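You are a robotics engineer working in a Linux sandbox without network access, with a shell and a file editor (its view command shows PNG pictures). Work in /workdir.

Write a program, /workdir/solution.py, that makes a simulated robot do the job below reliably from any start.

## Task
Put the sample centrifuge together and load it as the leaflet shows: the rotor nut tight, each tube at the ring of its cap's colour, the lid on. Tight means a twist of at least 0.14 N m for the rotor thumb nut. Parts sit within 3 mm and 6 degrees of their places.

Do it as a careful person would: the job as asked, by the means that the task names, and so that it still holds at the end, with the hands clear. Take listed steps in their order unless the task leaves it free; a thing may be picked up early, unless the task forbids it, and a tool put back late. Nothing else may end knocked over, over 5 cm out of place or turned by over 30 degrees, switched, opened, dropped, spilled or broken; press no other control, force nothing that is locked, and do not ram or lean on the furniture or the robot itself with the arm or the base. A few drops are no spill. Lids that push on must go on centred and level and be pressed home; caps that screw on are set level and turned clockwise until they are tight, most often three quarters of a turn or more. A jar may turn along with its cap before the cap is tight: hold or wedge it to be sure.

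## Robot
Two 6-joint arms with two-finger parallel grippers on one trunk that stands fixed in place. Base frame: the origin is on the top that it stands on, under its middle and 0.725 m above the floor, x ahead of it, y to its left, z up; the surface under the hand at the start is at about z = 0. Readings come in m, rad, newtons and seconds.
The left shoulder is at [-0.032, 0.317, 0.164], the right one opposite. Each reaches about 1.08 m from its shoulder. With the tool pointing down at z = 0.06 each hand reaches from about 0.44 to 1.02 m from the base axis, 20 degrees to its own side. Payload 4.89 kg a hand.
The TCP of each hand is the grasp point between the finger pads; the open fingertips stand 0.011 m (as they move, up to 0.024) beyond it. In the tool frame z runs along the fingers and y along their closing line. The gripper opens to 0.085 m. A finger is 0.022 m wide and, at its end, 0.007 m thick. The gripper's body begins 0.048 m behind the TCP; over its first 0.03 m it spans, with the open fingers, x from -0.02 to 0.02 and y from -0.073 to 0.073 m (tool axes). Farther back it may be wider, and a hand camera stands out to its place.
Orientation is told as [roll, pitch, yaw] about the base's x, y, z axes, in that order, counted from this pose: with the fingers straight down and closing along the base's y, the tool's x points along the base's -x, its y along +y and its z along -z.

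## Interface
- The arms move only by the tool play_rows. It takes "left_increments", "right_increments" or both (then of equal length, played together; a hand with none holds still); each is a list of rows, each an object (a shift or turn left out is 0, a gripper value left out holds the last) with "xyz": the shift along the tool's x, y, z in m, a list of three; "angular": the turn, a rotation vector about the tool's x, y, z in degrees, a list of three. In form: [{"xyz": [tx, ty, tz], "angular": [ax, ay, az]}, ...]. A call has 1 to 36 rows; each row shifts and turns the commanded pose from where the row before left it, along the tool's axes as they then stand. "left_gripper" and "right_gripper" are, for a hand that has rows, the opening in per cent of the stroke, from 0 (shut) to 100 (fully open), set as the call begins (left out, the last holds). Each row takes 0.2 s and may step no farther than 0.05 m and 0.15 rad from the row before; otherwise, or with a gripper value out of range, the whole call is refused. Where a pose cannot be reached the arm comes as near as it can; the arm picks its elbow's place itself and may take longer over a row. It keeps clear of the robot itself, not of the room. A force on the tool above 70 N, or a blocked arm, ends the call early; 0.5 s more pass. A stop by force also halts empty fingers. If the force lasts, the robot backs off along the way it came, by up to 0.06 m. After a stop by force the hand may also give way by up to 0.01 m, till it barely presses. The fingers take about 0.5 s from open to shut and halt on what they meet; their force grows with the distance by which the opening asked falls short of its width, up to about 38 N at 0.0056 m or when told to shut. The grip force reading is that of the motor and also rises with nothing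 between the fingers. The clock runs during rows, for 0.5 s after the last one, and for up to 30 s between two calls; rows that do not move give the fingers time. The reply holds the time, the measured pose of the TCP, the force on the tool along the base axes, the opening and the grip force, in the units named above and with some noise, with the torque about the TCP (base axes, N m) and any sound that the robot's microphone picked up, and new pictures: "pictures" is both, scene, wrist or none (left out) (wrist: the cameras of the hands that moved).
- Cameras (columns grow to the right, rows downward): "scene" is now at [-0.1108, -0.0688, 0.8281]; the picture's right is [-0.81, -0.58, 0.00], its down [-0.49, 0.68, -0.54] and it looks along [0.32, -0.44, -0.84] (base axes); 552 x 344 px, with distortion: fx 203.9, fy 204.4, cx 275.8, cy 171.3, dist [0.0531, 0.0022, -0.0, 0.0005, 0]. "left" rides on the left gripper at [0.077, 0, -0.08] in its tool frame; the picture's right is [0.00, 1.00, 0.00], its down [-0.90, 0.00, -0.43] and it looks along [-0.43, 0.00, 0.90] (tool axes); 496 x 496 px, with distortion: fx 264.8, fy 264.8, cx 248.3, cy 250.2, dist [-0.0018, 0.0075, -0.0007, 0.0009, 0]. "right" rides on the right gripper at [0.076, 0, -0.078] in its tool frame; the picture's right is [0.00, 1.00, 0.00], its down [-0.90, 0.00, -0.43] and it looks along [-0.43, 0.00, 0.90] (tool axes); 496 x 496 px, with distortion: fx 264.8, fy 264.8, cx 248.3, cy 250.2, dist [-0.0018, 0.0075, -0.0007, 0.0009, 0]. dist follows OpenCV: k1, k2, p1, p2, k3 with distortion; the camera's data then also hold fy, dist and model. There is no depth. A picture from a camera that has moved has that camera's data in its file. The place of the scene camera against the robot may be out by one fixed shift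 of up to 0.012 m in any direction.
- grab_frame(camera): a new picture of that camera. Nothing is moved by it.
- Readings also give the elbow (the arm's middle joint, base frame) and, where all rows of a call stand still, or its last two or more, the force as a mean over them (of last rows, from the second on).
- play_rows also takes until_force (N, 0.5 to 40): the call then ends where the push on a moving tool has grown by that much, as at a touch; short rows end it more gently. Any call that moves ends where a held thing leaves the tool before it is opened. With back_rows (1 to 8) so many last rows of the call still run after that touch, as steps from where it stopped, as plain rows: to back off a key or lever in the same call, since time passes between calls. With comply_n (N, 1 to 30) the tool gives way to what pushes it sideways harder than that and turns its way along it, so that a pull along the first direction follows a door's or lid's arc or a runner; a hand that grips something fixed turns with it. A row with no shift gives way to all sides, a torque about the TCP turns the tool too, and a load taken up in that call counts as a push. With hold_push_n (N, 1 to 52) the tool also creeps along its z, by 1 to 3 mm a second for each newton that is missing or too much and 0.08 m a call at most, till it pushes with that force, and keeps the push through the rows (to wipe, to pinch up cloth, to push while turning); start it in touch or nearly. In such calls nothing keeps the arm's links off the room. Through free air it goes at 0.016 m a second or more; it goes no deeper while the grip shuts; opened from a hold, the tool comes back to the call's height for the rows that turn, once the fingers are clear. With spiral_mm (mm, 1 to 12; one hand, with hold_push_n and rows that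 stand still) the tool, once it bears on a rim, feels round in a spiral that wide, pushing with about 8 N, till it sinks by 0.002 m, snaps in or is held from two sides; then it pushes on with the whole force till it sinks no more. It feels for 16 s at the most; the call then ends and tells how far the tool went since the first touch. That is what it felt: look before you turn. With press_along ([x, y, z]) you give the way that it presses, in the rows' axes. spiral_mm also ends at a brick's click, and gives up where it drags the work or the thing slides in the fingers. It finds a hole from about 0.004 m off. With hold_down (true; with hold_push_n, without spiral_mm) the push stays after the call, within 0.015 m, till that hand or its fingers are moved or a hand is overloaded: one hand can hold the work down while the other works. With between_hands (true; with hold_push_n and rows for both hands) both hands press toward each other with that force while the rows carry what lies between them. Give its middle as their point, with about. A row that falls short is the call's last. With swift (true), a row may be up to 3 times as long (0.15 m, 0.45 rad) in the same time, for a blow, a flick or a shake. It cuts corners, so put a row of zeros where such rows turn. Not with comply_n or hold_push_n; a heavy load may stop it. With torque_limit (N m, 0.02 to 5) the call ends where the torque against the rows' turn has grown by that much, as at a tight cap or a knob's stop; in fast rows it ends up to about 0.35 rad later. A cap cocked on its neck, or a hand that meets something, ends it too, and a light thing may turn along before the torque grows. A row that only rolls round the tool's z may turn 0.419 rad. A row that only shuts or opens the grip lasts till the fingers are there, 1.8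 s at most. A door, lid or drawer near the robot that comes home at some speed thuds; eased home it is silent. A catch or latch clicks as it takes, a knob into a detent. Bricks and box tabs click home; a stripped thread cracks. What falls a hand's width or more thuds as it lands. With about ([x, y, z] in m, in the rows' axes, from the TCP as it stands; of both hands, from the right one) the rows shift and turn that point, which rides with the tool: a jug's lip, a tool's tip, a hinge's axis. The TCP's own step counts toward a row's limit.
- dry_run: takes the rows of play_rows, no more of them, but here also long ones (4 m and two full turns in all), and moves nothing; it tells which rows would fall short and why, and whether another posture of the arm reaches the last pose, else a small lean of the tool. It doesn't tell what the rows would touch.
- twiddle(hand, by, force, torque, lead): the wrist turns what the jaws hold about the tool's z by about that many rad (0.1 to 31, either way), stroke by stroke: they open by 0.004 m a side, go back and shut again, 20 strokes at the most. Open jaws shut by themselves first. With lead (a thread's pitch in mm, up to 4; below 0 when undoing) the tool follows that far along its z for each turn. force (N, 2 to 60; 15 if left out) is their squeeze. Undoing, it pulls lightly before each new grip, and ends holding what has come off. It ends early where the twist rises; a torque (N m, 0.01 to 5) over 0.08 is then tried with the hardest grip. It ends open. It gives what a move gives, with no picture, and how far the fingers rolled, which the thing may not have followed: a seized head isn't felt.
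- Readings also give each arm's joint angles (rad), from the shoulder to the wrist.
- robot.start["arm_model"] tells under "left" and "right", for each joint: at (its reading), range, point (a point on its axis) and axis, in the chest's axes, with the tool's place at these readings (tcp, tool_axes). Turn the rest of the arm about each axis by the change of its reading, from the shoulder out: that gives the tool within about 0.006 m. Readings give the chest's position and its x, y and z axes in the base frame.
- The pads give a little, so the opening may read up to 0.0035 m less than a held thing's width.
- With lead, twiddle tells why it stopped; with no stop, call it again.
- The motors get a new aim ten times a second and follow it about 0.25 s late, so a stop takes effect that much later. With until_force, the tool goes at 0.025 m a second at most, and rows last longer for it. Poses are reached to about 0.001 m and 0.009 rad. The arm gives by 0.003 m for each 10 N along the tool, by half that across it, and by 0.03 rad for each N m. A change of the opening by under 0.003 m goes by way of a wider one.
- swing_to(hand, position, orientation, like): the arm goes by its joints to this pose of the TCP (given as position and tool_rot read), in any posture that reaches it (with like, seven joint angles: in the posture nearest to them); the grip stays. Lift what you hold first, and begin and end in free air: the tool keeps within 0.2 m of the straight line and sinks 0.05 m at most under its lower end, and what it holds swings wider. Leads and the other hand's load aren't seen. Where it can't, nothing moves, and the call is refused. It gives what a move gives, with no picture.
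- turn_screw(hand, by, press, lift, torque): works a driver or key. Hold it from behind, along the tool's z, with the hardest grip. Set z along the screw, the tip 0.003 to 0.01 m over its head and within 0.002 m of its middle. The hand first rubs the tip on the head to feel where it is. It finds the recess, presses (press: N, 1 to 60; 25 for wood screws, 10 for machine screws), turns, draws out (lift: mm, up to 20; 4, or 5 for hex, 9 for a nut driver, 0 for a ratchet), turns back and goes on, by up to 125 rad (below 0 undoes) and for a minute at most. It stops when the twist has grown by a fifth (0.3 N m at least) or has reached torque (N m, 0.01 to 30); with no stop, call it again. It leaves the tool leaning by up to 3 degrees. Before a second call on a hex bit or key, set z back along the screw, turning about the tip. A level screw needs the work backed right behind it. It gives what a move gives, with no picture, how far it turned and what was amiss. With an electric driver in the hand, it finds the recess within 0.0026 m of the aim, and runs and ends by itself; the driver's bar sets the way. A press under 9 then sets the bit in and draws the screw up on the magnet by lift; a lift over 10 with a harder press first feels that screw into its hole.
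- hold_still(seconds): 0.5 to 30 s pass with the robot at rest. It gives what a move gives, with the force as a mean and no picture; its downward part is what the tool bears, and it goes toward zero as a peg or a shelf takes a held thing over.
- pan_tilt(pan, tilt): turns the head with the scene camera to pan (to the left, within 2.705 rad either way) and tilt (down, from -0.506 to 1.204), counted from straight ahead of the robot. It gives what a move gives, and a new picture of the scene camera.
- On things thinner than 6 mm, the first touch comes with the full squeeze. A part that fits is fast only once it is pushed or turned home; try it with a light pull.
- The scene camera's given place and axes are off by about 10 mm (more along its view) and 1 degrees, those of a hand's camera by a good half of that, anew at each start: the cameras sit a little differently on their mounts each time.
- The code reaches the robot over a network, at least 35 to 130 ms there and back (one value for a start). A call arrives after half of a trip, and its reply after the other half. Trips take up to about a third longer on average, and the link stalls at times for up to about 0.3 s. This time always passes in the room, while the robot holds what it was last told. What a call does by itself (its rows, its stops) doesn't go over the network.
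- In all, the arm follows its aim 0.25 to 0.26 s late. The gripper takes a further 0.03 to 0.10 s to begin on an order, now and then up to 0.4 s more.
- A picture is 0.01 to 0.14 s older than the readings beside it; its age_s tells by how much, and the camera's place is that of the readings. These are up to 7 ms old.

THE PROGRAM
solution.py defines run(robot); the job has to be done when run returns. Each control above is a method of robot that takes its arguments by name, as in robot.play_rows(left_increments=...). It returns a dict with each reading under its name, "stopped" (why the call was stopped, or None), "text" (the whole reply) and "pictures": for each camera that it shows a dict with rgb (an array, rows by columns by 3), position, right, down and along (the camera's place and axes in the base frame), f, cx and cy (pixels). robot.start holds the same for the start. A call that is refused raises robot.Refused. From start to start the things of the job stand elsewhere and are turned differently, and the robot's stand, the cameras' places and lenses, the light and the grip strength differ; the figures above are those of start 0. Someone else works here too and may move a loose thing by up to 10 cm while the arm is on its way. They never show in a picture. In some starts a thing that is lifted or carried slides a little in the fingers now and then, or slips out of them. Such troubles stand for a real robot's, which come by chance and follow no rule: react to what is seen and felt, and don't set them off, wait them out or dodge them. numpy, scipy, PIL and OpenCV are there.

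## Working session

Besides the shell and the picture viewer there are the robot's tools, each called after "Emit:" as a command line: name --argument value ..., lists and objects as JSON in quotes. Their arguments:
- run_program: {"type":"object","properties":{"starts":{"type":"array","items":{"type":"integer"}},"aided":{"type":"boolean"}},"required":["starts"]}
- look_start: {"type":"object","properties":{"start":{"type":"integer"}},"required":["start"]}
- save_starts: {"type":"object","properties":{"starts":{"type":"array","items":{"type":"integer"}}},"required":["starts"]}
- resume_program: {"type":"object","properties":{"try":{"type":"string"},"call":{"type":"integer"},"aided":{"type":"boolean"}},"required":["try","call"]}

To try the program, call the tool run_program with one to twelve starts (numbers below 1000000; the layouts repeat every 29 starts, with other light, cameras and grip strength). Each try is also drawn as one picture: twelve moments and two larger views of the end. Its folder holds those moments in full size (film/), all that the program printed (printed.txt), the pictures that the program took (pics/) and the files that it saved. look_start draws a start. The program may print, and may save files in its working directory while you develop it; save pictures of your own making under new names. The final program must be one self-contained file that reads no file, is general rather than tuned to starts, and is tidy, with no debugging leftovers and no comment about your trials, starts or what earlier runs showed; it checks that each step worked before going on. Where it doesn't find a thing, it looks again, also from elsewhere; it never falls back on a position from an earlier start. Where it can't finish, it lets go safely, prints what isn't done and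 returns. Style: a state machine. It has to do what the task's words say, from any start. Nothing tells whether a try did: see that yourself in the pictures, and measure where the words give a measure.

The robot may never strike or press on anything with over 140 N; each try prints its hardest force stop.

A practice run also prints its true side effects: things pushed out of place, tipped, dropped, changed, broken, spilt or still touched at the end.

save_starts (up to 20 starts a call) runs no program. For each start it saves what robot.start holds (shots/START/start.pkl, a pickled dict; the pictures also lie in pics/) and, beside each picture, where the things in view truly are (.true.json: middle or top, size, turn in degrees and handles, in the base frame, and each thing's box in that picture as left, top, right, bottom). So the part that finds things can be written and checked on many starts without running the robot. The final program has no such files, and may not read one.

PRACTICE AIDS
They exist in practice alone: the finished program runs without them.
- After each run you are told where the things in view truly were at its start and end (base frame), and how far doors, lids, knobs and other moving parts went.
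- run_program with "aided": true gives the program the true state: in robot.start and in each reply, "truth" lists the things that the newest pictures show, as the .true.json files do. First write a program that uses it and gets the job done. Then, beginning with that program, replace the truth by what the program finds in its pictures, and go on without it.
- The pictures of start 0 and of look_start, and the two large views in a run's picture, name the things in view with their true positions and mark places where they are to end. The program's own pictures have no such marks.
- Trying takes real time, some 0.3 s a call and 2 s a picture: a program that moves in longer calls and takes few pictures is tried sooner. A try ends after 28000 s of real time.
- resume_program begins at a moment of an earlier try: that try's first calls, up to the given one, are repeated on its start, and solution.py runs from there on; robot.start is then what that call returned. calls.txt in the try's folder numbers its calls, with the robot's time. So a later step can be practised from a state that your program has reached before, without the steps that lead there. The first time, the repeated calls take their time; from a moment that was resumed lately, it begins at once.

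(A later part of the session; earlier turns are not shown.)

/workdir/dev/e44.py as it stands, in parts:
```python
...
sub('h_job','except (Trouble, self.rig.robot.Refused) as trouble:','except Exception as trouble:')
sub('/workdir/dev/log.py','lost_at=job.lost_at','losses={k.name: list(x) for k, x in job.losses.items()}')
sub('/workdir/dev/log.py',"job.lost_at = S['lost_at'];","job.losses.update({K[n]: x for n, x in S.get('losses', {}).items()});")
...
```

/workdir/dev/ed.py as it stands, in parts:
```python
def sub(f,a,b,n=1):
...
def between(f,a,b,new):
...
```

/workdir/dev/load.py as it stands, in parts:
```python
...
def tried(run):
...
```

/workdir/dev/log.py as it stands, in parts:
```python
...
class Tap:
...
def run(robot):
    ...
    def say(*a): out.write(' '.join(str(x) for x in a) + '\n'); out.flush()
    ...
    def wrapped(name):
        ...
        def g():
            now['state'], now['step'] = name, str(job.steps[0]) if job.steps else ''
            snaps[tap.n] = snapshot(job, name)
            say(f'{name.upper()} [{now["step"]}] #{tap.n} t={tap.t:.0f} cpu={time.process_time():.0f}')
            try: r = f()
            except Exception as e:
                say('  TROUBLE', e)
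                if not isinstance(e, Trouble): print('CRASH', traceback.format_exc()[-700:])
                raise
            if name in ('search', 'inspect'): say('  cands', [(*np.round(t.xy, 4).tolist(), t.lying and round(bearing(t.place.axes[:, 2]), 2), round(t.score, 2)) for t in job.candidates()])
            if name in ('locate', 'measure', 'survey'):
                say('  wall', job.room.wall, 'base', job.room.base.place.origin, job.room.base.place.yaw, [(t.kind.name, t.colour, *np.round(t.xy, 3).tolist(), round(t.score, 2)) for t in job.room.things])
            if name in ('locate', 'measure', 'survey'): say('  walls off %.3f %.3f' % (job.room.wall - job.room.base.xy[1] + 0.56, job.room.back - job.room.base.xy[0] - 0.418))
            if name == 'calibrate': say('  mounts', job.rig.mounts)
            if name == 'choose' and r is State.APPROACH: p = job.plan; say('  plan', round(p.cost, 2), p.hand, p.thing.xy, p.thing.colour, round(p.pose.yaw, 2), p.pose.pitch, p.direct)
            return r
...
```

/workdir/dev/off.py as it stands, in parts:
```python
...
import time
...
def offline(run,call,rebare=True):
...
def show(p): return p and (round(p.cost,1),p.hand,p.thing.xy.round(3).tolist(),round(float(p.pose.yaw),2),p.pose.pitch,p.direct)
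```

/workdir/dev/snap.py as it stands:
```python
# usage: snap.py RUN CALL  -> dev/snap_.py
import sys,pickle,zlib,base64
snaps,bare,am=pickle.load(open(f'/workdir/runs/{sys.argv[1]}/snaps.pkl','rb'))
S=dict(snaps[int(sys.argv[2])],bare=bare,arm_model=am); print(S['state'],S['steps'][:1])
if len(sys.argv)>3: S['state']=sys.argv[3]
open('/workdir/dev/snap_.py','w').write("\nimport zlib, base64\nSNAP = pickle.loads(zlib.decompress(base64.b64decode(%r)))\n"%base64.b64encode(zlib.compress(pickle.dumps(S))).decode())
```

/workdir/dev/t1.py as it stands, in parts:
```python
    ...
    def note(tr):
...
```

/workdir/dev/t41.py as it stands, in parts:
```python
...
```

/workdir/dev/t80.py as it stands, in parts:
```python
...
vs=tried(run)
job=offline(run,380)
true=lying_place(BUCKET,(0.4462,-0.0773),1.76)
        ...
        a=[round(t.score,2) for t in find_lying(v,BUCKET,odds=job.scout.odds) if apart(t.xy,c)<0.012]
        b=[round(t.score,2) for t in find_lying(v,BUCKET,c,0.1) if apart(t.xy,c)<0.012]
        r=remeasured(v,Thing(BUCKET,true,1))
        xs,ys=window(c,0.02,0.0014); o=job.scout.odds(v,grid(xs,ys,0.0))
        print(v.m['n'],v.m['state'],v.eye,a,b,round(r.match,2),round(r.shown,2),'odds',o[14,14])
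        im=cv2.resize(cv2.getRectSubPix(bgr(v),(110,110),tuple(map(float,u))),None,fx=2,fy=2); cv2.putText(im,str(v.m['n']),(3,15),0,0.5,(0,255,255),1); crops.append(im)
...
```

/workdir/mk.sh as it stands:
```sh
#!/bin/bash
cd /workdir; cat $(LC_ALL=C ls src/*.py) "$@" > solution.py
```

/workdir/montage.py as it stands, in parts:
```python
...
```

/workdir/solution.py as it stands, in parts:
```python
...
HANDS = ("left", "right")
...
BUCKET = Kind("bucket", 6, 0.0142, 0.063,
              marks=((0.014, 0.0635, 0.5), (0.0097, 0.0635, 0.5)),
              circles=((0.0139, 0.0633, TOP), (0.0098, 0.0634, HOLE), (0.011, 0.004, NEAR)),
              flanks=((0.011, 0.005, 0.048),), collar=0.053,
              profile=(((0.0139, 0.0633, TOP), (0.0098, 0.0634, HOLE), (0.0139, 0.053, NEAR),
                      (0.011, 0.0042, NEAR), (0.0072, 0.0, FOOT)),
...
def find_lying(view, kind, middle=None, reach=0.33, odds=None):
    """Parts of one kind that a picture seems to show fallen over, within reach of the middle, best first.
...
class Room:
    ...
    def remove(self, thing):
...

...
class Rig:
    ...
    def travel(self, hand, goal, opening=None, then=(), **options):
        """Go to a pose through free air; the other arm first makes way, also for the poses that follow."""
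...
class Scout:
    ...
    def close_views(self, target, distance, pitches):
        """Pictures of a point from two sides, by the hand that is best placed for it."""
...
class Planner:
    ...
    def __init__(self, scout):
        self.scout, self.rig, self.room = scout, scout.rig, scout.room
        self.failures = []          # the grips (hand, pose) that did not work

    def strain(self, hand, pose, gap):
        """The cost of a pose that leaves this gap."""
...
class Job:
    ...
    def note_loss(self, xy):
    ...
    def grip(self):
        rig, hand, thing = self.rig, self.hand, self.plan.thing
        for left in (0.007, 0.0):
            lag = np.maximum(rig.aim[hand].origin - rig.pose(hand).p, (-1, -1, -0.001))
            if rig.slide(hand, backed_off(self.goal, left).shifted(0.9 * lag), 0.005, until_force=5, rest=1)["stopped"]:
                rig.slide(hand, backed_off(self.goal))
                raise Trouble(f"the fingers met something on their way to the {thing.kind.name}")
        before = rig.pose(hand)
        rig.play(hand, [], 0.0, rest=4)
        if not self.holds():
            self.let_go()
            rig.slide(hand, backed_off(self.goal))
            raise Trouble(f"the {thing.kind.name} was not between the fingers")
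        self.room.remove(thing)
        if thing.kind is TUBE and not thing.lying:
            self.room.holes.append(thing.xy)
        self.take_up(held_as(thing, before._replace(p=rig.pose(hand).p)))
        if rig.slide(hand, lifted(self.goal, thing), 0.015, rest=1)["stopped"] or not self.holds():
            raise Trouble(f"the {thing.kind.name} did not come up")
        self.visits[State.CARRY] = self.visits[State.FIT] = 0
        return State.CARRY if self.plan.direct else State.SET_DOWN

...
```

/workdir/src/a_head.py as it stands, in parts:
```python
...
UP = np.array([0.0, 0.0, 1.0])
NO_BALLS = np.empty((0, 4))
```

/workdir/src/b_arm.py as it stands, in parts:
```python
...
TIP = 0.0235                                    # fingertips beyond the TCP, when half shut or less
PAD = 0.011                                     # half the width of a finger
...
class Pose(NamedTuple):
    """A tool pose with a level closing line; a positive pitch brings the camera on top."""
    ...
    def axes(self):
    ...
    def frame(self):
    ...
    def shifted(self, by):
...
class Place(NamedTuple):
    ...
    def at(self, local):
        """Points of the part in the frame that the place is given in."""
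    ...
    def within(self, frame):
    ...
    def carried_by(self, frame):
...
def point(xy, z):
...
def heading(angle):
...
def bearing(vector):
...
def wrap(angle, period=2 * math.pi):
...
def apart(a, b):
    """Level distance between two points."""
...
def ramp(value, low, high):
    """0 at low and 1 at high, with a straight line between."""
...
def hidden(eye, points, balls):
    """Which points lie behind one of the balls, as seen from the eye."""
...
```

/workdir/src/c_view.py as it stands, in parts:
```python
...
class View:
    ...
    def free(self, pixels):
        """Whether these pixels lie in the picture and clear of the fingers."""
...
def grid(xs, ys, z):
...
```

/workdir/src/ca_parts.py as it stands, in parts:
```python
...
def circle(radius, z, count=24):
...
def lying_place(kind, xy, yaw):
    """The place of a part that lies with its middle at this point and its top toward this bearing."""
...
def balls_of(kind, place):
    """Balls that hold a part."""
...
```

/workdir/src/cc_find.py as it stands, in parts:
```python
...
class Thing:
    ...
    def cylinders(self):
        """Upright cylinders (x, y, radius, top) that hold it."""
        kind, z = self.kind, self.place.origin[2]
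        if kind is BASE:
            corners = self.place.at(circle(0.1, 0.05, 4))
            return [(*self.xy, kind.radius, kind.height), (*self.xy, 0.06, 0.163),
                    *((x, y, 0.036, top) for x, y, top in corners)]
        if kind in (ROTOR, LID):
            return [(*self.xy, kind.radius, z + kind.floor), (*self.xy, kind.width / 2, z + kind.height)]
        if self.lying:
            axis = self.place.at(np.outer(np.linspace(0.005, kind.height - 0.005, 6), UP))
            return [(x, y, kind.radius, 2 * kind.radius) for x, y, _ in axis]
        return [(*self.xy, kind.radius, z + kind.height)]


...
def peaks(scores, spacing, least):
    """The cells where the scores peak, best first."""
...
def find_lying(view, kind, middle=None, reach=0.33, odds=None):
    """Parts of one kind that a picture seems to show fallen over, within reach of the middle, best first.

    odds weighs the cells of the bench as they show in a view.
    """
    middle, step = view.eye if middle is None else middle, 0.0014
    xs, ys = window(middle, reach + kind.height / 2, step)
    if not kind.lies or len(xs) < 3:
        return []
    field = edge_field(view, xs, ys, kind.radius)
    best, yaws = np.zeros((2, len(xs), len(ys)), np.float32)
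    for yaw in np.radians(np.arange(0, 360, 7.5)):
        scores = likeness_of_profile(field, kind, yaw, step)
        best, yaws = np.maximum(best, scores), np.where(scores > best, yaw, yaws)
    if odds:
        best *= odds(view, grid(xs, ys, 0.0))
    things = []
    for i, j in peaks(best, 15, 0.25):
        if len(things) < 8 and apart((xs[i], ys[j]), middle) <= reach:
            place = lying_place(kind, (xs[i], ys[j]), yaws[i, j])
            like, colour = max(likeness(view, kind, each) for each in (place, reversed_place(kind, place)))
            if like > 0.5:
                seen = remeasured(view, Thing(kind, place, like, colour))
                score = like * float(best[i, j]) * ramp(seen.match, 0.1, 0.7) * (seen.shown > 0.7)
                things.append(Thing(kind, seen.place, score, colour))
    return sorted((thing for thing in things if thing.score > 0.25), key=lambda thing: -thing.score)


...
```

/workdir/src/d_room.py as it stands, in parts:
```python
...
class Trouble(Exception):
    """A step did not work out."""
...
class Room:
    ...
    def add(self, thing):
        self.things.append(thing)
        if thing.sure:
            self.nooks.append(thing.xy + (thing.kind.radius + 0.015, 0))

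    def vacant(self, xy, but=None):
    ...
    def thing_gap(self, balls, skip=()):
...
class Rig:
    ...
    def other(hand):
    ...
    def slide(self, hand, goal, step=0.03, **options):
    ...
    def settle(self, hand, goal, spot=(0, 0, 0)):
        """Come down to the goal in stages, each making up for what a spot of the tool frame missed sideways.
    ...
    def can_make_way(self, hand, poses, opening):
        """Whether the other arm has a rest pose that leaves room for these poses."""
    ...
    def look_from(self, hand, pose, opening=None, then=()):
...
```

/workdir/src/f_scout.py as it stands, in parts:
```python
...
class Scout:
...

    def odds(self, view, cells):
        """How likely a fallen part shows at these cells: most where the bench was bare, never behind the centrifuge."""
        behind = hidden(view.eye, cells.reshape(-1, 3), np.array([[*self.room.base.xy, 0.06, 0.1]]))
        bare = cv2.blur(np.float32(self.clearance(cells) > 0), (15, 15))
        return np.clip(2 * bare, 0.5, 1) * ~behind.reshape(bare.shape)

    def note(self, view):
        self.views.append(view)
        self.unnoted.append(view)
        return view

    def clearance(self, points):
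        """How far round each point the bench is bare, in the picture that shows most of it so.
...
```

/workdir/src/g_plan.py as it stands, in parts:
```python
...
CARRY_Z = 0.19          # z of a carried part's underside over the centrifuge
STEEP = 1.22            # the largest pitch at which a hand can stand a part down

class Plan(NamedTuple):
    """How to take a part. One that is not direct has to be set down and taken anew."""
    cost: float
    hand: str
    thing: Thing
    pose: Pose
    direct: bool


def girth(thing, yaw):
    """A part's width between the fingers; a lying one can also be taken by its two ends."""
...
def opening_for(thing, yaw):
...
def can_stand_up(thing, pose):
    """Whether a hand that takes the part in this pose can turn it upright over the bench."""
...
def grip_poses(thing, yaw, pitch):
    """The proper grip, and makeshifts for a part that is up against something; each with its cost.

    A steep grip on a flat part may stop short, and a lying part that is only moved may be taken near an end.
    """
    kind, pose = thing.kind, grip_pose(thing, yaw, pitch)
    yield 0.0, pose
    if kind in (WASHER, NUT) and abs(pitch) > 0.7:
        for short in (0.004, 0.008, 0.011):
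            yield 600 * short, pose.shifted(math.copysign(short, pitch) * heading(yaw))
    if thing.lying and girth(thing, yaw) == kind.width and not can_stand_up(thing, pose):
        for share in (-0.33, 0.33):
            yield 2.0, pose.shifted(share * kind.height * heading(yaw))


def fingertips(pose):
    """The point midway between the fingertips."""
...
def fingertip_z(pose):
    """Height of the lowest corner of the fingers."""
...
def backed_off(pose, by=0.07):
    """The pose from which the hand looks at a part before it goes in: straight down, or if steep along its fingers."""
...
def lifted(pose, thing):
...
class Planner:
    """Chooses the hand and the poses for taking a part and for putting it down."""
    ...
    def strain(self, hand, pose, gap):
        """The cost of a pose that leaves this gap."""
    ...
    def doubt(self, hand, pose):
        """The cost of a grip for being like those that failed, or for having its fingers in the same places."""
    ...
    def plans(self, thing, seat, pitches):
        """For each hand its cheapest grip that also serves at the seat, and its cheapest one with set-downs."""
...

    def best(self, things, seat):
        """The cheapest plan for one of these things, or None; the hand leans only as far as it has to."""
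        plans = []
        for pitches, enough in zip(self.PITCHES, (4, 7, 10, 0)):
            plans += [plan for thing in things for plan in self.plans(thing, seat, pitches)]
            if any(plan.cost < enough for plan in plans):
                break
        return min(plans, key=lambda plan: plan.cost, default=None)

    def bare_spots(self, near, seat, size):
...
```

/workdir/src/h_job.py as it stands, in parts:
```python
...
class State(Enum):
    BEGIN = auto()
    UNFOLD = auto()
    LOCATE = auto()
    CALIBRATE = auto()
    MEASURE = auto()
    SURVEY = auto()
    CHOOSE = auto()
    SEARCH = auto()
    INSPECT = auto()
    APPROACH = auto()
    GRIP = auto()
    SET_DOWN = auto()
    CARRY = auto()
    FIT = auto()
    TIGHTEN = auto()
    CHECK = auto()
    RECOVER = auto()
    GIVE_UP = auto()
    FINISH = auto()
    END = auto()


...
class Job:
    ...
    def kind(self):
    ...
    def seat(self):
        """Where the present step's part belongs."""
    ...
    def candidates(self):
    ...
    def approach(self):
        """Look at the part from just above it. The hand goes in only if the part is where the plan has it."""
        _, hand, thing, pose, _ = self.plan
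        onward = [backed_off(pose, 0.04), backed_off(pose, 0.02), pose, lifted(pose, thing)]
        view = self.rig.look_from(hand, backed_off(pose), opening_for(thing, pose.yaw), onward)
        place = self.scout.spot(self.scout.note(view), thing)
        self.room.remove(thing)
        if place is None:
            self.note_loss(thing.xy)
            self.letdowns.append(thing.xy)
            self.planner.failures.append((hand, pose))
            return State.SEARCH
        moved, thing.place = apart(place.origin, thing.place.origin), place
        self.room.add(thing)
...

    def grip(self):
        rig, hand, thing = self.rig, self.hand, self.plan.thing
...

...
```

View /workdir/m.png

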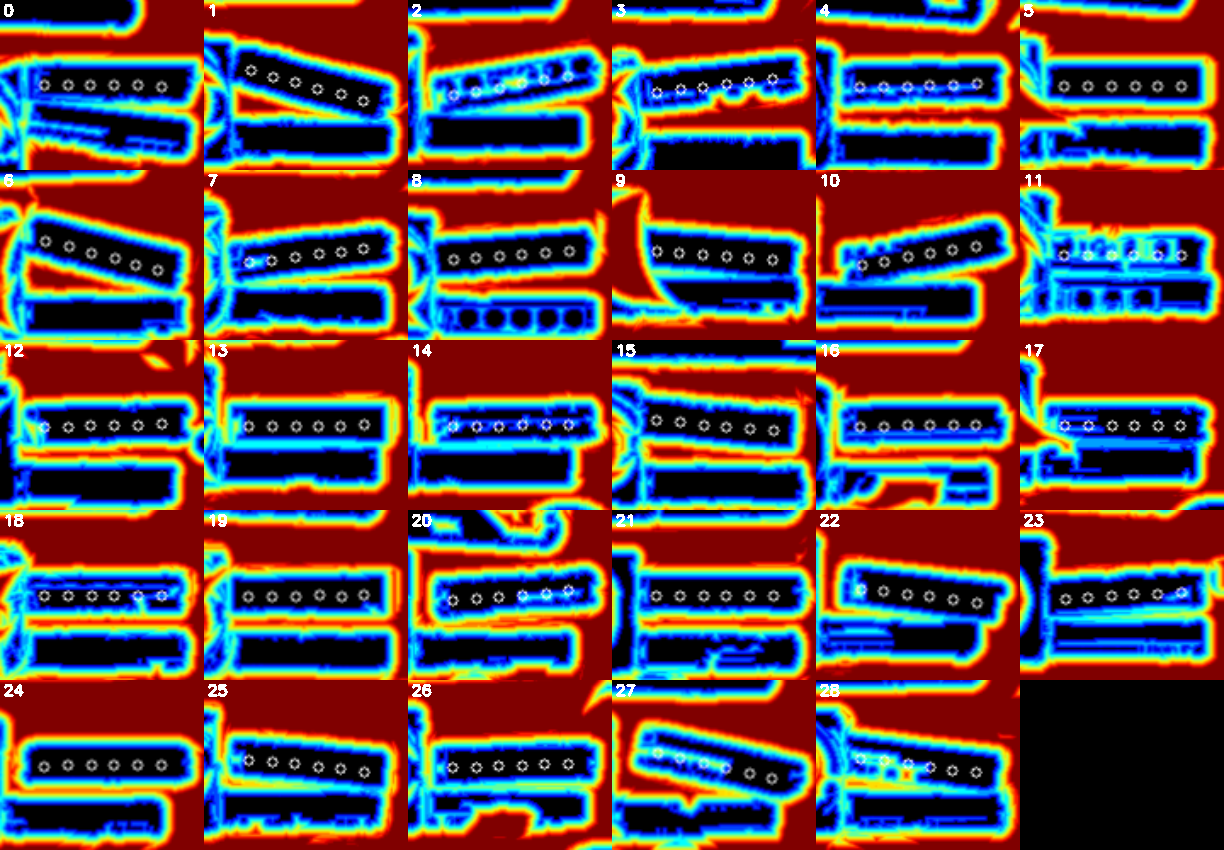

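```bash
cd /workdir/dev; cat ed.py; cat > e1.py <<'E'
from ed import *
sub('cc_find','''            corners = self.place.at(circle(0.1, 0.05, 4))
            return [(*self.xy, kind.radius, kind.height), (*self.xy, 0.06, 0.163),
                    *((x, y, 0.036, top) for x, y, top in corners)]
''','''            block = [(x, y, 0.1 - out / 1.41, 0.048) for out in (0.03, 0.075, 0.108)
                     for x, y, _ in self.place.at(circle(out, 0.0, 4))]
            return [(*self.xy, kind.radius, kind.height), (*self.xy, 0.06, 0.163), *block]
''')
sub('cc_find','''    odds weighs the cells of the bench as they show in a view.
''','''    odds weighs points of the bench as they show in a view.
''')
sub('cc_find','''    if odds:
        best *= odds(view, grid(xs, ys, 0.0))
    things = []
    for i, j in peaks(best, 15, 0.25):
        if len(things) < 8 and apart((xs[i], ys[j]), middle) <= reach:
            place = lying_place(kind, (xs[i], ys[j]), yaws[i, j])
''','''    cells = tuple(peaks(best, 15, 0.25).T)
    spots, things = grid(xs, ys, kind.radius)[cells], []
    weights = best[cells] * (odds(view, spots) if odds else 1)
    for weight, spot, yaw in sorted(zip(weights, spots, yaws[cells]), key=lambda peak: -peak[0]):
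        if len(things) < 12 and weight > 0.25 and apart(spot, middle) <= reach:
            place = lying_place(kind, spot, yaw)
''')
sub('cc_find','like * float(best[i, j]) * ramp(seen.match','like * float(weight) * ramp(seen.match')
between('f_scout','    def odds(self, view, cells):','    def note(self, view):','''    def odds(self, view, spots):
        """How likely a fallen part shows at each spot: most where the bench was bare and nothing is in between."""
        def behind(*balls):
            return hidden(view.eye, spots, np.vstack(balls))

        base = self.room.base
        corners = [(*corner, 0.035) for corner in base.place.at(circle(0.095, 0.025, 4))]
        others = [balls_of(thing.kind, thing.place) for thing in self.room.things]
        bare = (self.clearance(spots[:, None] + circle(0.01, 0.0, 8)) > 0).mean(axis=1)
        return np.clip(2 * bare * ~behind(view.screens, *others), 0.5, 1) * ~behind((*base.xy, 0.06, 0.1), corners)

''')
sub('d_room','''            self.nooks.append(thing.xy + (thing.kind.radius + 0.015, 0))
''','''            self.nooks.append(max((x + radius + 0.015, y) for x, y, radius, _ in thing.cylinders()))
''')
E
python3 e1.py; sed -i 's/xs,ys=window(c,0.02,0.0014); o=job.scout.odds(v,grid(xs,ys,0.0))/o=job.scout.odds(v,c[None])/; s/o\[14,14\]/o/' t80.py; time python3 t80.py
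```

```text
def sub(f,a,b,n=1):
    f='/workdir/src/'+f+'.py' if '/' not in f else f
    s=open(f).read(); assert a in s,(f,a); open(f,'w').write(s.replace(a,b) if n==0 else s.replace(a,b,n))
def between(f,a,b,new):
    f='/workdir/src/'+f+'.py' if '/' not in f else f
    s=open(f).read(); i=s.index(a); j=len(s) if b is None else s.index(b,i); open(f,'w').write(s[:i]+new+s[j:])
149 search [ 0.4173 -0.1539  0.3888] [] [] 0.74 1.0 odds [0.5]
153 search [ 0.3752 -0.3011  0.3881] [] [0.52] 0.6 1.0 odds [0.5]
156 search [ 0.3193 -0.0536  0.3905] [] [] 0.63 1.0 odds [0.5]
158 search [0.4208 0.0558 0.3892] [] [0.54] 0.69 1.0 odds [0.5]
186 search [ 0.4235 -0.1435  0.3883] [] [0.38] 0.65 1.0 odds [0.5]
190 search [ 0.4768 -0.3017  0.3902] [] [0.38] 0.68 1.0 odds [0.5]
192 search [ 0.3221 -0.0444  0.3897] [] [] 0.47 1.0 odds [0.5]
196 search [ 0.3566 -0.2417  0.3875] [] [0.54] 0.66 1.0 odds [0.5]
198 search [0.4195 0.0468 0.3903] [] [0.42, 0.41] 0.64 1.0 odds [0.5]
278 inspect [ 0.3903 -0.296   0.2258] [] [0.29] 0.68 0.72 odds [0.5]
282 inspect [ 0.3858 -0.1754  0.2376] [] [] 0.66 0.6 odds [0.5]
284 search [ 0.4762 -0.1993  0.3919] [] [0.3] 0.59 1.0 odds [0.5]
288 search [ 0.3555 -0.1385  0.3869] [] [0.44] 0.53 1.0 odds [0.5]
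292 search [ 0.2598 -0.2376  0.392 ] [] [0.45] 0.55 1.0 odds [0.5]
296 search [ 0.461  -0.0601  0.3917] [] [0.25] 0.69 1.0 odds [0.5]
300 search [ 0.3169 -0.3514  0.3889] [] [0.5] 0.7 1.0 odds [0.5]
302 inspect not shown [ 0.3601 -0.3987  0.2231]
304 inspect not shown [ 0.4027 -0.2884  0.2356]
307 search [ 0.4756 -0.2031  0.3872] [] [0.33] 0.63 1.0 odds [0.5]
311 search [ 0.3231 -0.143   0.3925] [] [0.53] 0.62 1.0 odds [0.5]
315 search [ 0.3863 -0.2567  0.3889] [] [] 0.72 1.0 odds [0.5]
319 search [ 0.4637 -0.0638  0.3881] [] [0.57] 0.68 1.0 odds [0.5]
323 search not shown [ 0.1605 -0.1608  0.3935]
327 inspect not shown [ 0.2727 -0.3674  0.2455]
330 inspect not shown [ 0.27   -0.3698  0.275 ]
335 search [ 0.3193 -0.3524  0.391 ] [] [0.44, 0.32] 0.53 1.0 odds [0.5]
337 search [0.283  0.2417 0.3905] [] [] 0.63 0.63 odds [0.]
339 search [ 0.3271 -0.1458  0.3877] [] [] 0.6 1.0 odds [0.5]
341 search not shown [0.4191 0.4476 0.3898]
343 search [0.1672 0.0055 0.3915] [] [] 0.41 1.0 odds [0.]
347 search [ 0.476  -0.0989  0.3917] [] [0.59] 0.73 1.0 odds [0.5]
349 search not shown [0.2809 0.4643 0.3884]
351 search not shown [ 0.2185 -0.4521  0.3903]
353 search not shown [0.1591 0.5643 0.3884]
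356 search not shown [0.1606 0.1414 0.3906]
359 inspect not shown [0.2514 0.8897 0.2389]
361 inspect not shown [0.1725 0.8929 0.2217]
363 search [ 0.4268 -0.1457  0.3883] [] [0.56] 0.59 1.0 odds [0.5]
366 search [0.3743 0.0045 0.3934] [] [0.62] 0.76 1.0 odds [0.5]
370 search [ 0.2817 -0.1394  0.3881] [] [] 0.39 1.0 odds [0.5]
374 search [0.4759 0.0988 0.3866] [] [0.55] 0.6 1.0 odds [0.5]
376 search [0.2746 0.0966 0.3881] [] [] 0.33 1.0 odds [0.]
378 inspect [ 0.5321 -0.0531  0.2038] [] [0.36] 0.91 1.0 odds [0.5]
real	3m28.542s
user	3m30.217s
sys	0m1.604s
```

```bash
cd /workdir/dev; sed -i 's/job=offline(run,380)/job=offline(run,282)/; s/b=\[round(t.score,2) for t in find_lying(v,BUCKET,c,0.1) if apart(t.xy,c)<0.012\]/b=0/' t80.py; time python3 t80.py | grep -v 'not shown'; nproc
```

```text
149 search [ 0.4173 -0.1539  0.3888] [] 0 0.74 1.0 odds [1.]
153 search [ 0.3752 -0.3011  0.3881] [0.51] 0 0.6 1.0 odds [1.]
156 search [ 0.3193 -0.0536  0.3905] [] 0 0.63 1.0 odds [1.]
158 search [0.4208 0.0558 0.3892] [0.52] 0 0.69 1.0 odds [1.]
186 search [ 0.4235 -0.1435  0.3883] [0.39] 0 0.65 1.0 odds [1.]
190 search [ 0.4768 -0.3017  0.3902] [0.36] 0 0.68 1.0 odds [1.]
192 search [ 0.3221 -0.0444  0.3897] [] 0 0.47 1.0 odds [1.]
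196 search [ 0.3566 -0.2417  0.3875] [0.54] 0 0.66 1.0 odds [1.]
198 search [0.4195 0.0468 0.3903] [0.42] 0 0.64 1.0 odds [1.]
278 inspect [ 0.3903 -0.296   0.2258] [0.31] 0 0.68 0.72 odds [1.]
282 inspect [ 0.3858 -0.1754  0.2376] [] 0 0.66 0.6 odds [1.]
284 search [ 0.4762 -0.1993  0.3919] [0.31] 0 0.59 1.0 odds [1.]
288 search [ 0.3555 -0.1385  0.3869] [0.47] 0 0.53 1.0 odds [1.]
292 search [ 0.2598 -0.2376  0.392 ] [0.45] 0 0.55 1.0 odds [1.]
296 search [ 0.461  -0.0601  0.3917] [] 0 0.69 1.0 odds [1.]
300 search [ 0.3169 -0.3514  0.3889] [0.52] 0 0.7 1.0 odds [1.]
307 search [ 0.4756 -0.2031  0.3872] [0.41] 0 0.63 1.0 odds [1.]
311 search [ 0.3231 -0.143   0.3925] [0.36] 0 0.62 1.0 odds [1.]
315 search [ 0.3863 -0.2567  0.3889] [] 0 0.72 1.0 odds [1.]
319 search [ 0.4637 -0.0638  0.3881] [0.56] 0 0.68 1.0 odds [1.]
335 search [ 0.3193 -0.3524  0.391 ] [0.43] 0 0.53 1.0 odds [1.]
337 search [0.283  0.2417 0.3905] [] 0 0.63 0.63 odds [0.]
339 search [ 0.3271 -0.1458  0.3877] [] 0 0.6 1.0 odds [1.]
343 search [0.1672 0.0055 0.3915] [] 0 0.41 1.0 odds [0.]
347 search [ 0.476  -0.0989  0.3917] [0.48] 0 0.73 1.0 odds [1.]
363 search [ 0.4268 -0.1457  0.3883] [0.62] 0 0.59 1.0 odds [1.]
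366 search [0.3743 0.0045 0.3934] [0.62] 0 0.76 1.0 odds [1.]
370 search [ 0.2817 -0.1394  0.3881] [] 0 0.39 1.0 odds [1.]
374 search [0.4759 0.0988 0.3866] [0.56] 0 0.6 1.0 odds [1.]
376 search [0.2746 0.0966 0.3881] [] 0 0.33 1.0 odds [0.]
378 inspect [ 0.5321 -0.0531  0.2038] [0.34] 0 0.91 1.0 odds [1.]
2
real	2m8.698s
user	2m9.575s
sys	0m1.054s
```

```bash
cd /workdir/dev; cat > e2.py <<'E'
from ed import *
sub('g_plan','''STEEP = 1.22 ''','''RAKE = 0.04             # how far the fingers travel when they roll a lying part
STEEP = 1.22 ''')
sub('g_plan','''One that is not direct has to be set down and taken anew."""''','''One that is not direct is set down and taken anew; with a stroke it is only raked free."""''')
sub('g_plan','''    direct: bool
''','''    direct: bool
    stroke: np.ndarray = None
''')
sub('g_plan','''and a lying part that is only moved may be taken near an end.''','''and a lying part that is only moved may be taken off its middle.''')
sub('g_plan','''    if thing.lying and girth(thing, yaw) == kind.width and not can_stand_up(thing, pose):
        for share in (-0.33, 0.33):
            yield 2.0, pose.shifted(share * kind.height * heading(yaw))
''','''    if thing.lying and not can_stand_up(thing, pose):
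        off = kind.height / 3 if girth(thing, yaw) == kind.width else 0.005
        for side in (-1, 1):
            yield 2.0, pose.shifted(side * off * heading(yaw))


def rake_pose(thing, share, away, lean, side):
    """Shut fingers leaning this way with their ends on a lying part, hardly reaching over to its other side.

    share tells how far along the part they are; with side 1 the camera faces the same way, with -1 the other.
    """
    radius = thing.kind.flanks[0][0]
    pose = Pose(UP, bearing(-side * away), -side * lean)
    outward, _, along = pose.axes.T
    overlap = min((radius * (1 + math.sin(lean)) - 0.002) / math.cos(lean), 2 * PAD)
    touch = thing.place.at(share * thing.kind.height * UP) - radius * along
    return pose._replace(p=touch + side * (PAD - overlap) * outward - TIP * along)
''')
sub('g_plan','''    def best(self, things, seat):''','''    def rakes(self, thing):
        """Plans to roll a lying part toward bare bench, for when the fingers have no room beside it."""
        for away in (thing.place.axes[:, 1], -thing.place.axes[:, 1]):
            rolled = balls_of(thing.kind, thing.place) + (*RAKE * away, 0)
            spare = min(self.scout.clearance(rolled).mean() - thing.kind.radius, self.room.thing_gap(rolled, [thing]))
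            for hand, share, lean, side in itertools.product(self.scout.hands, (0.42, 0.2, 0.65), (0.2, 0.4), (1, -1)):
                pose = rake_pose(thing, share, away, lean, side)
                stroke = RAKE * (away - math.tan(lean / 2) * UP)
                poses = [pose, pose.shifted(stroke), backed_off(pose)]
                gap = min(self.rig.gap(hand, each, 0.0, NO_BALLS, [thing], low=True) for each in poses)
                if gap > 0 and spare > -0.005 and self.rig.can_make_way(hand, poses, 0.0):
                    cost = 22 + 15 * ramp(spare, 0.03, 0.0) + 5 * abs(share - 0.42) - side + self.doubt(hand, pose)
                    yield Plan(cost + self.strain(hand, pose, gap), hand, thing, pose, False, stroke)

    def best(self, things, seat):''')
sub('g_plan','''                break
        return min(plans, key''','''                break
        plans += [plan for thing in things if thing.lying for plan in self.rakes(thing)]
        return min(plans, key''')
sub('h_job','''    GRIP = auto()
''','''    RAKE = auto()
    GRIP = auto()
''')
sub('h_job','''        _, hand, thing, pose, _ = self.plan
        onward = [backed_off(pose, 0.04), backed_off(pose, 0.02), pose, lifted(pose, thing)]
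        view = self.rig.look_from(hand, backed_off(pose), opening_for(thing, pose.yaw), onward)
''','''        _, hand, thing, pose, _, stroke = self.plan
        onward = [backed_off(pose, 0.04), backed_off(pose, 0.02), pose, lifted(pose, thing)]
        view = self.rig.look_from(hand, backed_off(pose), opening_for(thing, pose.yaw) * (stroke is None), onward)
''')
between('h_job','''        moved, thing.place = apart(place.origin''','''    def grip(self):''','''        was, thing.place = thing.place, place
        self.room.add(thing)
        if apart(place.origin, was.origin) > 0.006:
            return State.CHOOSE
        if stroke is not None:
            self.goal = pose._replace(p=pose.frame.within(was).carried_by(place).origin)
            return State.RAKE
        grips = [(cost, grip) for cost, grip in self.planner.grips(hand, thing, [pose.pitch])
                 if abs(wrap(grip.yaw - pose.yaw)) < 0.12]
        if not grips:
            return State.CHOOSE
        _, self.goal = min(grips, key=lambda grip: grip[0])
        return State.GRIP

    def rake(self):
        """Roll a fallen part away from what it lies against, by two light strokes of the shut fingers' ends."""
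        rig, (_, hand, thing, pose, _, stroke) = self.rig, self.plan
        self.planner.failures.append((hand, pose))
        for _ in range(2):
            goal = self.goal.shifted(rig.settle(hand, self.goal.shifted(0.03 * UP)))
            rig.slide(hand, goal.shifted(-0.003 * UP), 0.003, until_force=2, rest=1)
            short = rig.pose(hand).p[2] - goal.p[2]
            if short > 0.01:
                raise Trouble(f"the fingers met something over the {thing.kind.name}")
            start = goal.shifted((short - 0.001) * UP)
            end = start.shifted(stroke)
            rig.slide(hand, start, rest=1)
            rig.slide(hand, end.shifted(max(0.0, 0.002 - fingertip_z(end)) * UP), 0.002, until_force=10)
            rig.slide(hand, backed_off(rig.pose(hand), 0.04), 0.01)
        thing.place = thing.place._replace(origin=thing.place.origin + point(stroke, 0.0))
        return State.CHOOSE

''')
E
python3 e2.py; cat > t84.py <<'E'
from off import *
for run,n,rb in (('055_start244',380,True),('054_start244',238,False),('054_start244',221,False),('054_start243',315,False)):
    job=offline(run,n,rb); t0=time.time(); th=job.candidates()
    p=job.planner.best(th,job.seat()); print(run,n,show(p),p and p.stroke,round(time.time()-t0,1))
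    for p in sorted(job.planner.rakes(th[0]),key=lambda p:p.cost)[:4]: print('    rake',show(p),p.stroke,fingertips(p.pose))
    for p in sorted([p for pit in Planner.PITCHES for p in job.planner.plans(th[0],job.seat(),pit)],key=lambda p:p.cost)[:3]: print('    grip',show(p),fingertips(p.pose))
E
python3 t84.py; grep -v '^    #' ../runs/055_start244/log.txt | grep -m3 'CHOOSE \[bucket 1'; grep -v '^    #' ../runs/055_start243/log.txt | grep -m1 'CHOOSE \[bucket 1'; grep -m1 -A1 SURVEY ../runs/055_start244/log.txt >/dev/null;  grep 'wall ' ../runs/055_start244/log.txt | tail -1
```

```text
055_start244 380 (np.float64(25.1), 'right', [0.446, -0.077], 0.19, 0.44, False) None 0.8
    rake (38.5, 'right', [0.446, -0.077], 0.19, 0.2, False) [ 0.0393  0.0074 -0.004 ] [ 0.4514 -0.0956  0.0224]
    rake (38.6, 'left', [0.446, -0.077], 0.19, 0.2, False) [ 0.0393  0.0074 -0.004 ] [ 0.4514 -0.0956  0.0224]
    grip (np.float64(25.1), 'right', [0.446, -0.077], 0.19, 0.44, False) [ 0.4425 -0.0781  0.0067]
    grip (np.float64(25.3), 'left', [0.446, -0.077], 0.19, 0.44, False) [ 0.4425 -0.0781  0.0067]
    grip (np.float64(31.4), 'right', [0.446, -0.077], 0.19, 0.35, False) [ 0.4435 -0.0779  0.0058]
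054_start244 238 (33.1, 'left', [0.486, 0.11], -2.16, 0.2, False) [-0.0221 -0.0333 -0.004 ] 0.7
    rake (33.1, 'left', [0.486, 0.11], -2.16, 0.2, False) [-0.0221 -0.0333 -0.004 ] [0.4897 0.1061 0.0231]
    rake (33.2, 'right', [0.486, 0.11], -2.16, 0.2, False) [-0.0221 -0.0333 -0.004 ] [0.4897 0.1061 0.0231]
    rake (34.1, 'left', [0.486, 0.11], -2.16, 0.2, False) [-0.0221 -0.0333 -0.004 ] [0.5012 0.0985 0.0224]
    rake (34.2, 'right', [0.486, 0.11], -2.16, 0.2, False) [-0.0221 -0.0333 -0.004 ] [0.5012 0.0985 0.0224]
054_start244 221 (31.6, 'left', [0.484, 0.107], -2.16, 0.2, False) [-0.0223 -0.0332 -0.004 ] 0.7
    rake (31.6, 'left', [0.484, 0.107], -2.16, 0.2, False) [-0.0223 -0.0332 -0.004 ] [0.4872 0.1026 0.0231]
    rake (31.7, 'right', [0.484, 0.107], -2.16, 0.2, False) [-0.0223 -0.0332 -0.004 ] [0.4872 0.1026 0.0231]
    rake (32.5, 'left', [0.484, 0.107], -2.16, 0.2, False) [-0.0223 -0.0332 -0.004 ] [0.4987 0.0949 0.0224]
    rake (32.6, 'right', [0.484, 0.107], -2.16, 0.2, False) [-0.0223 -0.0332 -0.004 ] [0.4987 0.0949 0.0224]
    grip (np.float64(36.9), 'left', [0.484, 0.107], -0.59, 0.35, False) [0.4951 0.0994 0.0058]
    grip (np.float64(37.2), 'right', [0.484, 0.107], -0.59, 0.35, False) [0.4951 0.0994 0.0058]
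054_start243 315 (np.float64(26.2), 'right', [0.303, -0.515], 1.57, 0.0, False) None 0.4
    rake (37.6, 'right', [0.303, -0.515], -3.14, -0.2, False) [ 0.04    0.0002 -0.004 ] [ 0.3077 -0.523   0.0161]
    rake (38.7, 'right', [0.303, -0.515], -3.14, -0.2, False) [ 0.04    0.0002 -0.004 ] [ 0.3078 -0.545   0.0155]
    rake (39.1, 'right', [0.303, -0.515], -3.14, -0.4, False) [ 0.04    0.0002 -0.0081] [ 0.307  -0.523   0.0158]
    rake (39.1, 'right', [0.303, -0.515], 0.0, 0.2, False) [ 0.04    0.0002 -0.004 ] [ 0.3077 -0.523   0.0161]
    grip (np.float64(26.2), 'right', [0.303, -0.515], 1.57, 0.0, False) [ 0.3028 -0.5151  0.002 ]
    grip (np.float64(27.4), 'right', [0.303, -0.515], 1.57, -0.17, False) [ 0.3028 -0.5071  0.0039]
    grip (np.float64(27.7), 'right', [0.303, -0.515], -1.57, 0.26, False) [ 0.3028 -0.5067  0.0048]
CHOOSE [bucket 1] #118 t=441 cpu=49
CHOOSE [bucket 1] #111 t=424 cpu=41
  wall -0.5920000000000003 base [ 0.3299 -0.0398 -0.0013] 1.5914122421162755 [('rotor', '', 0.289, 0.159, 5.35), ('washer', '', 0.243, 0.355, 4.71), ('nut', '', 0.068, 0.258, 3.51), ('bucket', '', 0.484, 0.078, 2.39), ('bucket', '', 0.462, -0.095, 1.55), ('bucket', '', 0.486, -0.188, 1.41), ('bucket', '', 0.457, -0.262, 1.24), ('bucket', '', 0.503, -0.414, 1.01), ('bucket', '', 0.334, -0.493, 0.91), ('tube', 'yellow', 0.365, -0.247, 1.83), ('tube', 'blue', 0.364, -0.206, 1.58), ('tube', 'red', 0.368, -0.329, 1.38), ('tube', 'yellow', 0.369, -0.37, 1.37), ('tube', 'red', 0.37, -0.411, 1.31), ('tube', 'blue', 0.366, -0.288, 1.31), ('lid', '', 0.51, 0.215, 0.73)]
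```

```bash
cd /workdir/dev; cat > e3.py <<'E'
from ed import *
sub('g_plan','''that did not work
''','''that did not work
        self.hemmed_in = None       # the thing beside which the fingers last found no room
''')
sub('g_plan','''            for hand, share, lean, side in''','''            toll = 22 * (thing is not self.hemmed_in) + 15 * ramp(spare, 0.03, 0.0)
            for hand, share, lean, side in''')
sub('g_plan','''                    cost = 22 + 15 * ramp(spare, 0.03, 0.0) + 5 * abs(share - 0.42) - side + self.doubt(hand, pose)
                    yield Plan(cost + self.strain(hand, pose, gap), hand, thing, pose, False, stroke)
''','''                    cost = toll + 5 * abs(share - 0.42) - side + self.doubt(hand, pose) + self.strain(hand, pose, gap)
                    yield Plan(cost, hand, thing, pose, False, stroke)
''')
sub('h_job','''                rig.slide(hand, backed_off(self.goal))
                raise Trouble(f"the fingers met''','''                rig.slide(hand, backed_off(self.goal))
                self.planner.hemmed_in = thing
                raise Trouble(f"the fingers met''')
sub('h_job','''        self.planner.failures.append((hand, pose))
        for _ in range(2):''','''        self.planner.failures.append((hand, pose))
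        self.planner.hemmed_in = None
        for _ in range(2):''')
sub('/workdir/dev/log.py',"p.pose.pitch, p.direct)","p.pose.pitch, p.direct, '' if p.stroke is None else f'stroke {p.stroke}')")
E
python3 e3.py; cat > topple.py <<'E'


def hook(job, say):
    # practice only: buckets are toppled and pushed against things, then the job has to load them
    CASES = CASES_HERE
    job.steps = [s for s in job.steps if s.kind is BUCKET and s.ring < len(CASES)]
    rig, room, scout = job.rig, job.room, job.scout
    for t in room.things:
        if t.kind is BUCKET: t.colour = 'x'
    done = set(); choose0 = job.choose
    def shove(tips, d, far, opening, skip, force):
        opts = []
        for h, lean, side in itertools.product(HANDS, (0.0, 0.2, 0.4, -0.2), (1, -1)):
            p = Pose(UP, bearing(-side * d), -side * lean); p = p._replace(p=tips - TIP * p.axes[:, 2])
            g = min(rig.gap(h, q, opening, NO_BALLS, skip, low=True) for q in (p, p.shifted(far * d), p.shifted(0.09 * UP)))
            opts.append((-min(g, 0.02) + 0.01 * abs(lean), h, p))
        for g, h, p in sorted(opts, key=lambda o: o[0])[:6]:
            try: rig.travel(h, p.shifted(0.09 * UP), opening, [p])
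            except NoWay: continue
            say('  SHOVE', h, p, g); rig.slide(h, p, 0.005, until_force=4); rig.slide(h, p.shifted(far * d), 0.002, until_force=force, rest=3)
            rig.slide(h, rig.pose(h).shifted(-0.004 * d), 0.002); rig.slide(h, rig.pose(h).shifted(0.1 * UP), 0.015); return
        print('no shove')
    def choose():
        if job.steps[0] not in done:
            done.add(job.steps[0]); xy, fall, push, line = CASES[job.steps[0].ring]
            t = min((t for t in room.things if t.kind is BUCKET), key=lambda t: apart(t.xy, xy)); d = heading(fall)
            shove(point(t.xy, 0.052) - 0.034 * d, d, 0.036, 0.0, [t], 10); room.remove(t)
            c = point(t.xy, 0.012) + 0.045 * d
            finds = [f for v in scout.close_views(c, 0.22, (0.445, 0.2)) for f in find_lying(v, BUCKET, c, 0.05)]
            f = max(finds, key=lambda f: f.score); d = f.place.axes[:, 1] * np.sign(f.place.axes[:, 1] @ heading(push))
            far = (line - point(f.xy, 0) @ heading(push)) / (d @ heading(push))
            print('toppled to', f.xy, round(bearing(f.place.axes[:, 2]), 2), 'push', round(far, 3))
            if far > 0.002: shove(point(f.xy, 0.007) - 0.03 * d, d, far + 0.008, 0.025, [], 3)
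            job.note_loss(f.xy)
        return choose0()
    job.choose = choose
E
cd ..; python3 dev/snap.py 055_start244 118; echo "CASES_HERE = [((0.462, -0.095), 1.57, 3.14, -0.442), ((0.457, -0.262), -1.57, 3.14, -0.40), ((0.484, 0.078), 2.75, 1.18, 0.29), ((0.486, -0.188), -1.57, 0.0, 0.505)]" > dev/cases_.py; ./mk.sh dev/log.py dev/snap_.py dev/topple.py dev/cases_.py; python3 -c "import ast;ast.parse(open('solution.py').read())"; sed -n 118,120p runs/055_start244/calls.txt | cut -c1-150
```

```text
approach [('bucket', 0)]
118 440.6 s play_rows
119 442.3 s dry_run
120 444.7 s play_rows
```

Emit:
resume_program --try "055_start244" --call 118

```text
start 244: the program ran to its end; ended at 1024 s after 218 calls; force stops 0; side effects: none; picture: runs/056_start244/film.png
truly, at the start (base frame, m): rotor middle [0.288, 0.159, 0.013], turned -69.0 degrees; clamp washer middle [0.244, 0.354, 0.005], turned -50.0 degrees; steel bucket middle [0.484, 0.077, 0.032], turned -130.0 degrees; red capped tube middle [0.368, -0.329, 0.056], turned -89.0 degrees; steel bucket middle [0.457, -0.262, 0.032], turned 63.0 degrees; blue capped tube middle [0.365, -0.206, 0.056], turned -89.0 degrees; steel bucket middle [0.463, -0.095, 0.032], turned -167.0 degrees; yellow capped tube middle [0.366, -0.247, 0.056], turned -89.0 degrees; steel bucket middle [0.334, -0.493, 0.032], turned 57.0 degrees; red capped tube middle [0.37, -0.411, 0.056], turned -89.0 degrees; steel bucket middle [0.487, -0.189, 0.032], turned 57.0 degrees; blue capped tube middle [0.367, -0.288, 0.056], turned -89.0 degrees; steel bucket middle [0.503, -0.414, 0.032], turned 159.0 degrees; yellow capped tube middle [0.369, -0.37, 0.056], turned -89.0 degrees; dome lid middle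 [0.508, 0.215, 0.05], turned -88.0 degrees; rotor thumb nut middle [0.068, 0.258, 0.008], turned 140.0 degrees
truly, at the end (base frame, m): rotor middle [0.33, -0.04, 0.116], turned -90.0 degrees; clamp washer middle [0.33, -0.04, 0.134], turned -32.0 degrees; steel bucket middle [0.307, 0.001, 0.09], turned 68.0 degrees; red capped tube middle [0.368, -0.329, 0.056], turned -89.0 degrees; steel bucket middle [0.354, -0.081, 0.09], turned 118.0 degrees; blue capped tube middle [0.365, -0.206, 0.056], turned -88.0 degrees; steel bucket middle [0.282, -0.04, 0.09], turned 73.0 degrees; yellow capped tube middle [0.366, -0.247, 0.056], turned -89.0 degrees; steel bucket middle [0.334, -0.493, 0.032], turned 57.0 degrees; red capped tube middle [0.37, -0.411, 0.056], turned -88.0 degrees; steel bucket middle [0.377, -0.04, 0.09], turned 106.0 degrees; blue capped tube middle [0.365, -0.288, 0.056], turned -88.0 degrees; steel bucket middle [0.505, -0.436, 0.012], turned 171.0 degrees; yellow capped tube middle [0.369, -0.37, 0.056], turned -89.0 degrees; dome lid middle [0.508, 0.215, 0.05], turned -88.0 degrees; rotor thumb nut middle [0.33, -0.04, 0.146], turned 125.0 degrees
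toppled to [ 0.4758 -0.0724] 1.53 push 0.034
toppled to [ 0.4905 -0.2829] -1.43 push 0.092
toppled to [0.4664 0.0884] 2.65 push 0.031
toppled to [ 0.5055 -0.4363] -1.7 push -0.0
Done: the centrifuge is loaded and shut.
calls 218 time 1023.5 pics 39 cpu 104 MB 329
```

```bash
cd /workdir; grep -v '^    #' runs/056_start244/log.txt | grep -E 'plan|spot|cands|TROUBLE|RAKE|SHOVE' | cut -c1-150 | sed 's/np.float64//g'
```

```text
  spot None
  cands [(0.4862, -0.1887, np.False_, 1.15)]
  SHOVE left Pose(p=array([ 0.4621, -0.1286,  0.0755]), yaw=-1.5715926535897933, pitch=-0.0) -0.02
  SHOVE left Pose(p=array([ 0.5011, -0.0736,  0.03  ]), yaw=3.096200122183501, pitch=0.2) 0.014217834537339324
  plan 1.65 left [ 0.4862 -0.1887]  -0.81 0.0 True 
  spot ([0.4865, -0.1894, 0.0], [0.3, -0.7, 0.0], (0.83))
  SHOVE left Pose(p=array([ 0.4572, -0.2282,  0.0755]), yaw=1.5715926535897933, pitch=-0.0) -0.02
  SHOVE left Pose(p=array([ 0.5156, -0.2793,  0.03  ]), yaw=0.1431261613717268, pitch=-0.2) 0.01076524976558344
  cands [(0.4587, -0.0721, 1.53, 1.13)]
  plan 26.95 right [ 0.4587 -0.0721]  -0.04 0.35 False 
  spot ([0.4578, -0.1037, 0.0108], [0.5, -0.2, 0.0], (0.81))
  plan 9.83 left [ 0.1673 -0.0325]  -1.03 -0.35 False 
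  spot ([0.1862, -0.0569, 0.0108], [2.6, 2.6, 0.0], (0.8))
  plan 1.47 left [0.1828 0.0217]  -0.49 0.0 True 
  spot ([0.1823, 0.0212, 0.0], [-0.6, -0.5, 0.0], (0.83))
  SHOVE left Pose(p=array([0.5151, 0.0647, 0.0755]), yaw=-0.3915926535897932, pitch=-0.0) -0.02
  SHOVE left Pose(p=array([0.4521, 0.062 , 0.0305]), yaw=-2.067056163281743, pitch=-0.0) -0.014065262212363042
  cands [(0.456, -0.2866, -1.44, 1.25)]
  plan 11.85 right [ 0.456  -0.2866]  -1.44 0.44 True 
  spot ([0.45, -0.2563, 0.0108], [-1.8, -0.8, 0.0], (0.84))
  SHOVE right Pose(p=array([ 0.5027, -0.3796,  0.0755]), yaw=1.5715926535897933, pitch=-0.0) -0.02
  cands [(0.4782, 0.1111, 2.64, 1.4)]
  plan 17.92 left [0.4782 0.1111]  -2.07 0.09 False 
  spot ([0.5065, 0.0961, 0.0108], [0.6, -0.0, 0.0], (0.6))
  plan 9.17 left [0.3512 0.133 ]  -0.52 -0.44 True 
  spot ([0.3774, 0.1166, 0.0108], [-1.1, -0.7, 0.0], (0.77))
```

```bash
cd /workdir; grep -A3 'SHOVE.*0.03 *\]' runs/056_start244/log.txt | cut -c1-260; cd dev; python3 - <<'E'
from load import *
print([(v.m['n'],v.m['state']) for v in tried('056_start244')])
E
```

```text
  SHOVE left Pose(p=array([ 0.5011, -0.0736,  0.03  ]), yaw=3.096200122183501, pitch=0.2) 0.014217834537339324
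    #27 l 18 {'until_force': 4} p[ 0.5012 -0.0732  0.0316] r[0.003 0.199 3.1  ] w0.0248 F[0.2, 0.5, 0.7] e[0.1 0.4 1.6] 
    #28 l 24 {'until_force': 3} p[ 0.478  -0.0722  0.0314] r[0.003 0.199 3.1  ] w0.0248 F[0.3, -0.5, -0.1] e[18.8 -0.5  1.4] stopped in row 14 (left hand): the force on the tool changed by as much as was asked; the commanded pose now lies on the row's line, as
    #29 l 2  p[ 0.4816 -0.0719  0.0318] r[0.003 0.199 3.1  ] w0.0248 F[0.9, -0.3, 0.1] e[-0.4  0.5  0.4] 
--
  SHOVE left Pose(p=array([ 0.5156, -0.2793,  0.03  ]), yaw=0.1431261613717268, pitch=-0.2) 0.01076524976558344
    #66 l 18 {'until_force': 4} p[ 0.516  -0.2797  0.0291] r[ 0.    -0.199  0.141] w0.0247 F[-2.1, -0.8, 1.1] e[ 0.4 -0.4 -0.9] 
    #67 l 36 {'until_force': 3} p[ 0.4749 -0.286   0.0297] r[ 0.    -0.187  0.141] w0.0247 F[1.4, -1.4, 2.7] e[30.5  3.5 -0.3] stopped in row 23 (left hand): the force on the tool changed by as much as was asked; the commanded pose now lies on the row's line, 
    #68 l 3  p[ 0.478  -0.2854  0.0294] r[ 0.002 -0.187  0.141] w0.0247 F[1.1, -0.7, 0.9] e[-0.9  0.  -0.3] 
[(4, 'approach'), (6, 'search'), (9, 'search'), (20, 'choose'), (22, 'choose'), (34, 'approach'), (42, 'carry'), (49, 'check'), (59, 'choose'), (61, 'choose'), (71, 'search'), (73, 'search'), (75, 'search'), (79, 'approach'), (87, 'set_down'), (95, 'approach'), (103, 'set_down'), (109, 'approach'), (115, 'carry'), (123, 'check'), (131, 'choose'), (133, 'choose'), (141, 'search'), (143, 'search'), (145, 'search'), (149, 'approach'), (156, 'carry'), (162, 'check'), (170, 'choose'), (172, 'choose'), (174, 'search'), (177, 'search'), (179, 'search'), (183, 'search'), (187, 'approach'), (193, 'set_down'), (199, 'approach'), (208, 'carry'), (216, 'check')]
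```

```bash
cd /workdir; sed -i 's/far + 0.008, 0.025, \[\], 3)/far + 0.008, 0.025, [], 10)/' dev/topple.py; python3 dev/snap.py 055_start244 118 choose; echo "CASES_HERE = [((0.462, -0.095), 1.57, 3.14, -0.442), ((0.457, -0.262), -1.57, 3.14, -0.40), ((0.484, 0.078), 2.75, 1.18, 0.294), ((0.486, -0.188), -1.57, 0.0, 0.512)]" > dev/cases_.py; ./mk.sh dev/log.py dev/snap_.py dev/topple.py dev/cases_.py
```

```text
approach [('bucket', 0)]
```

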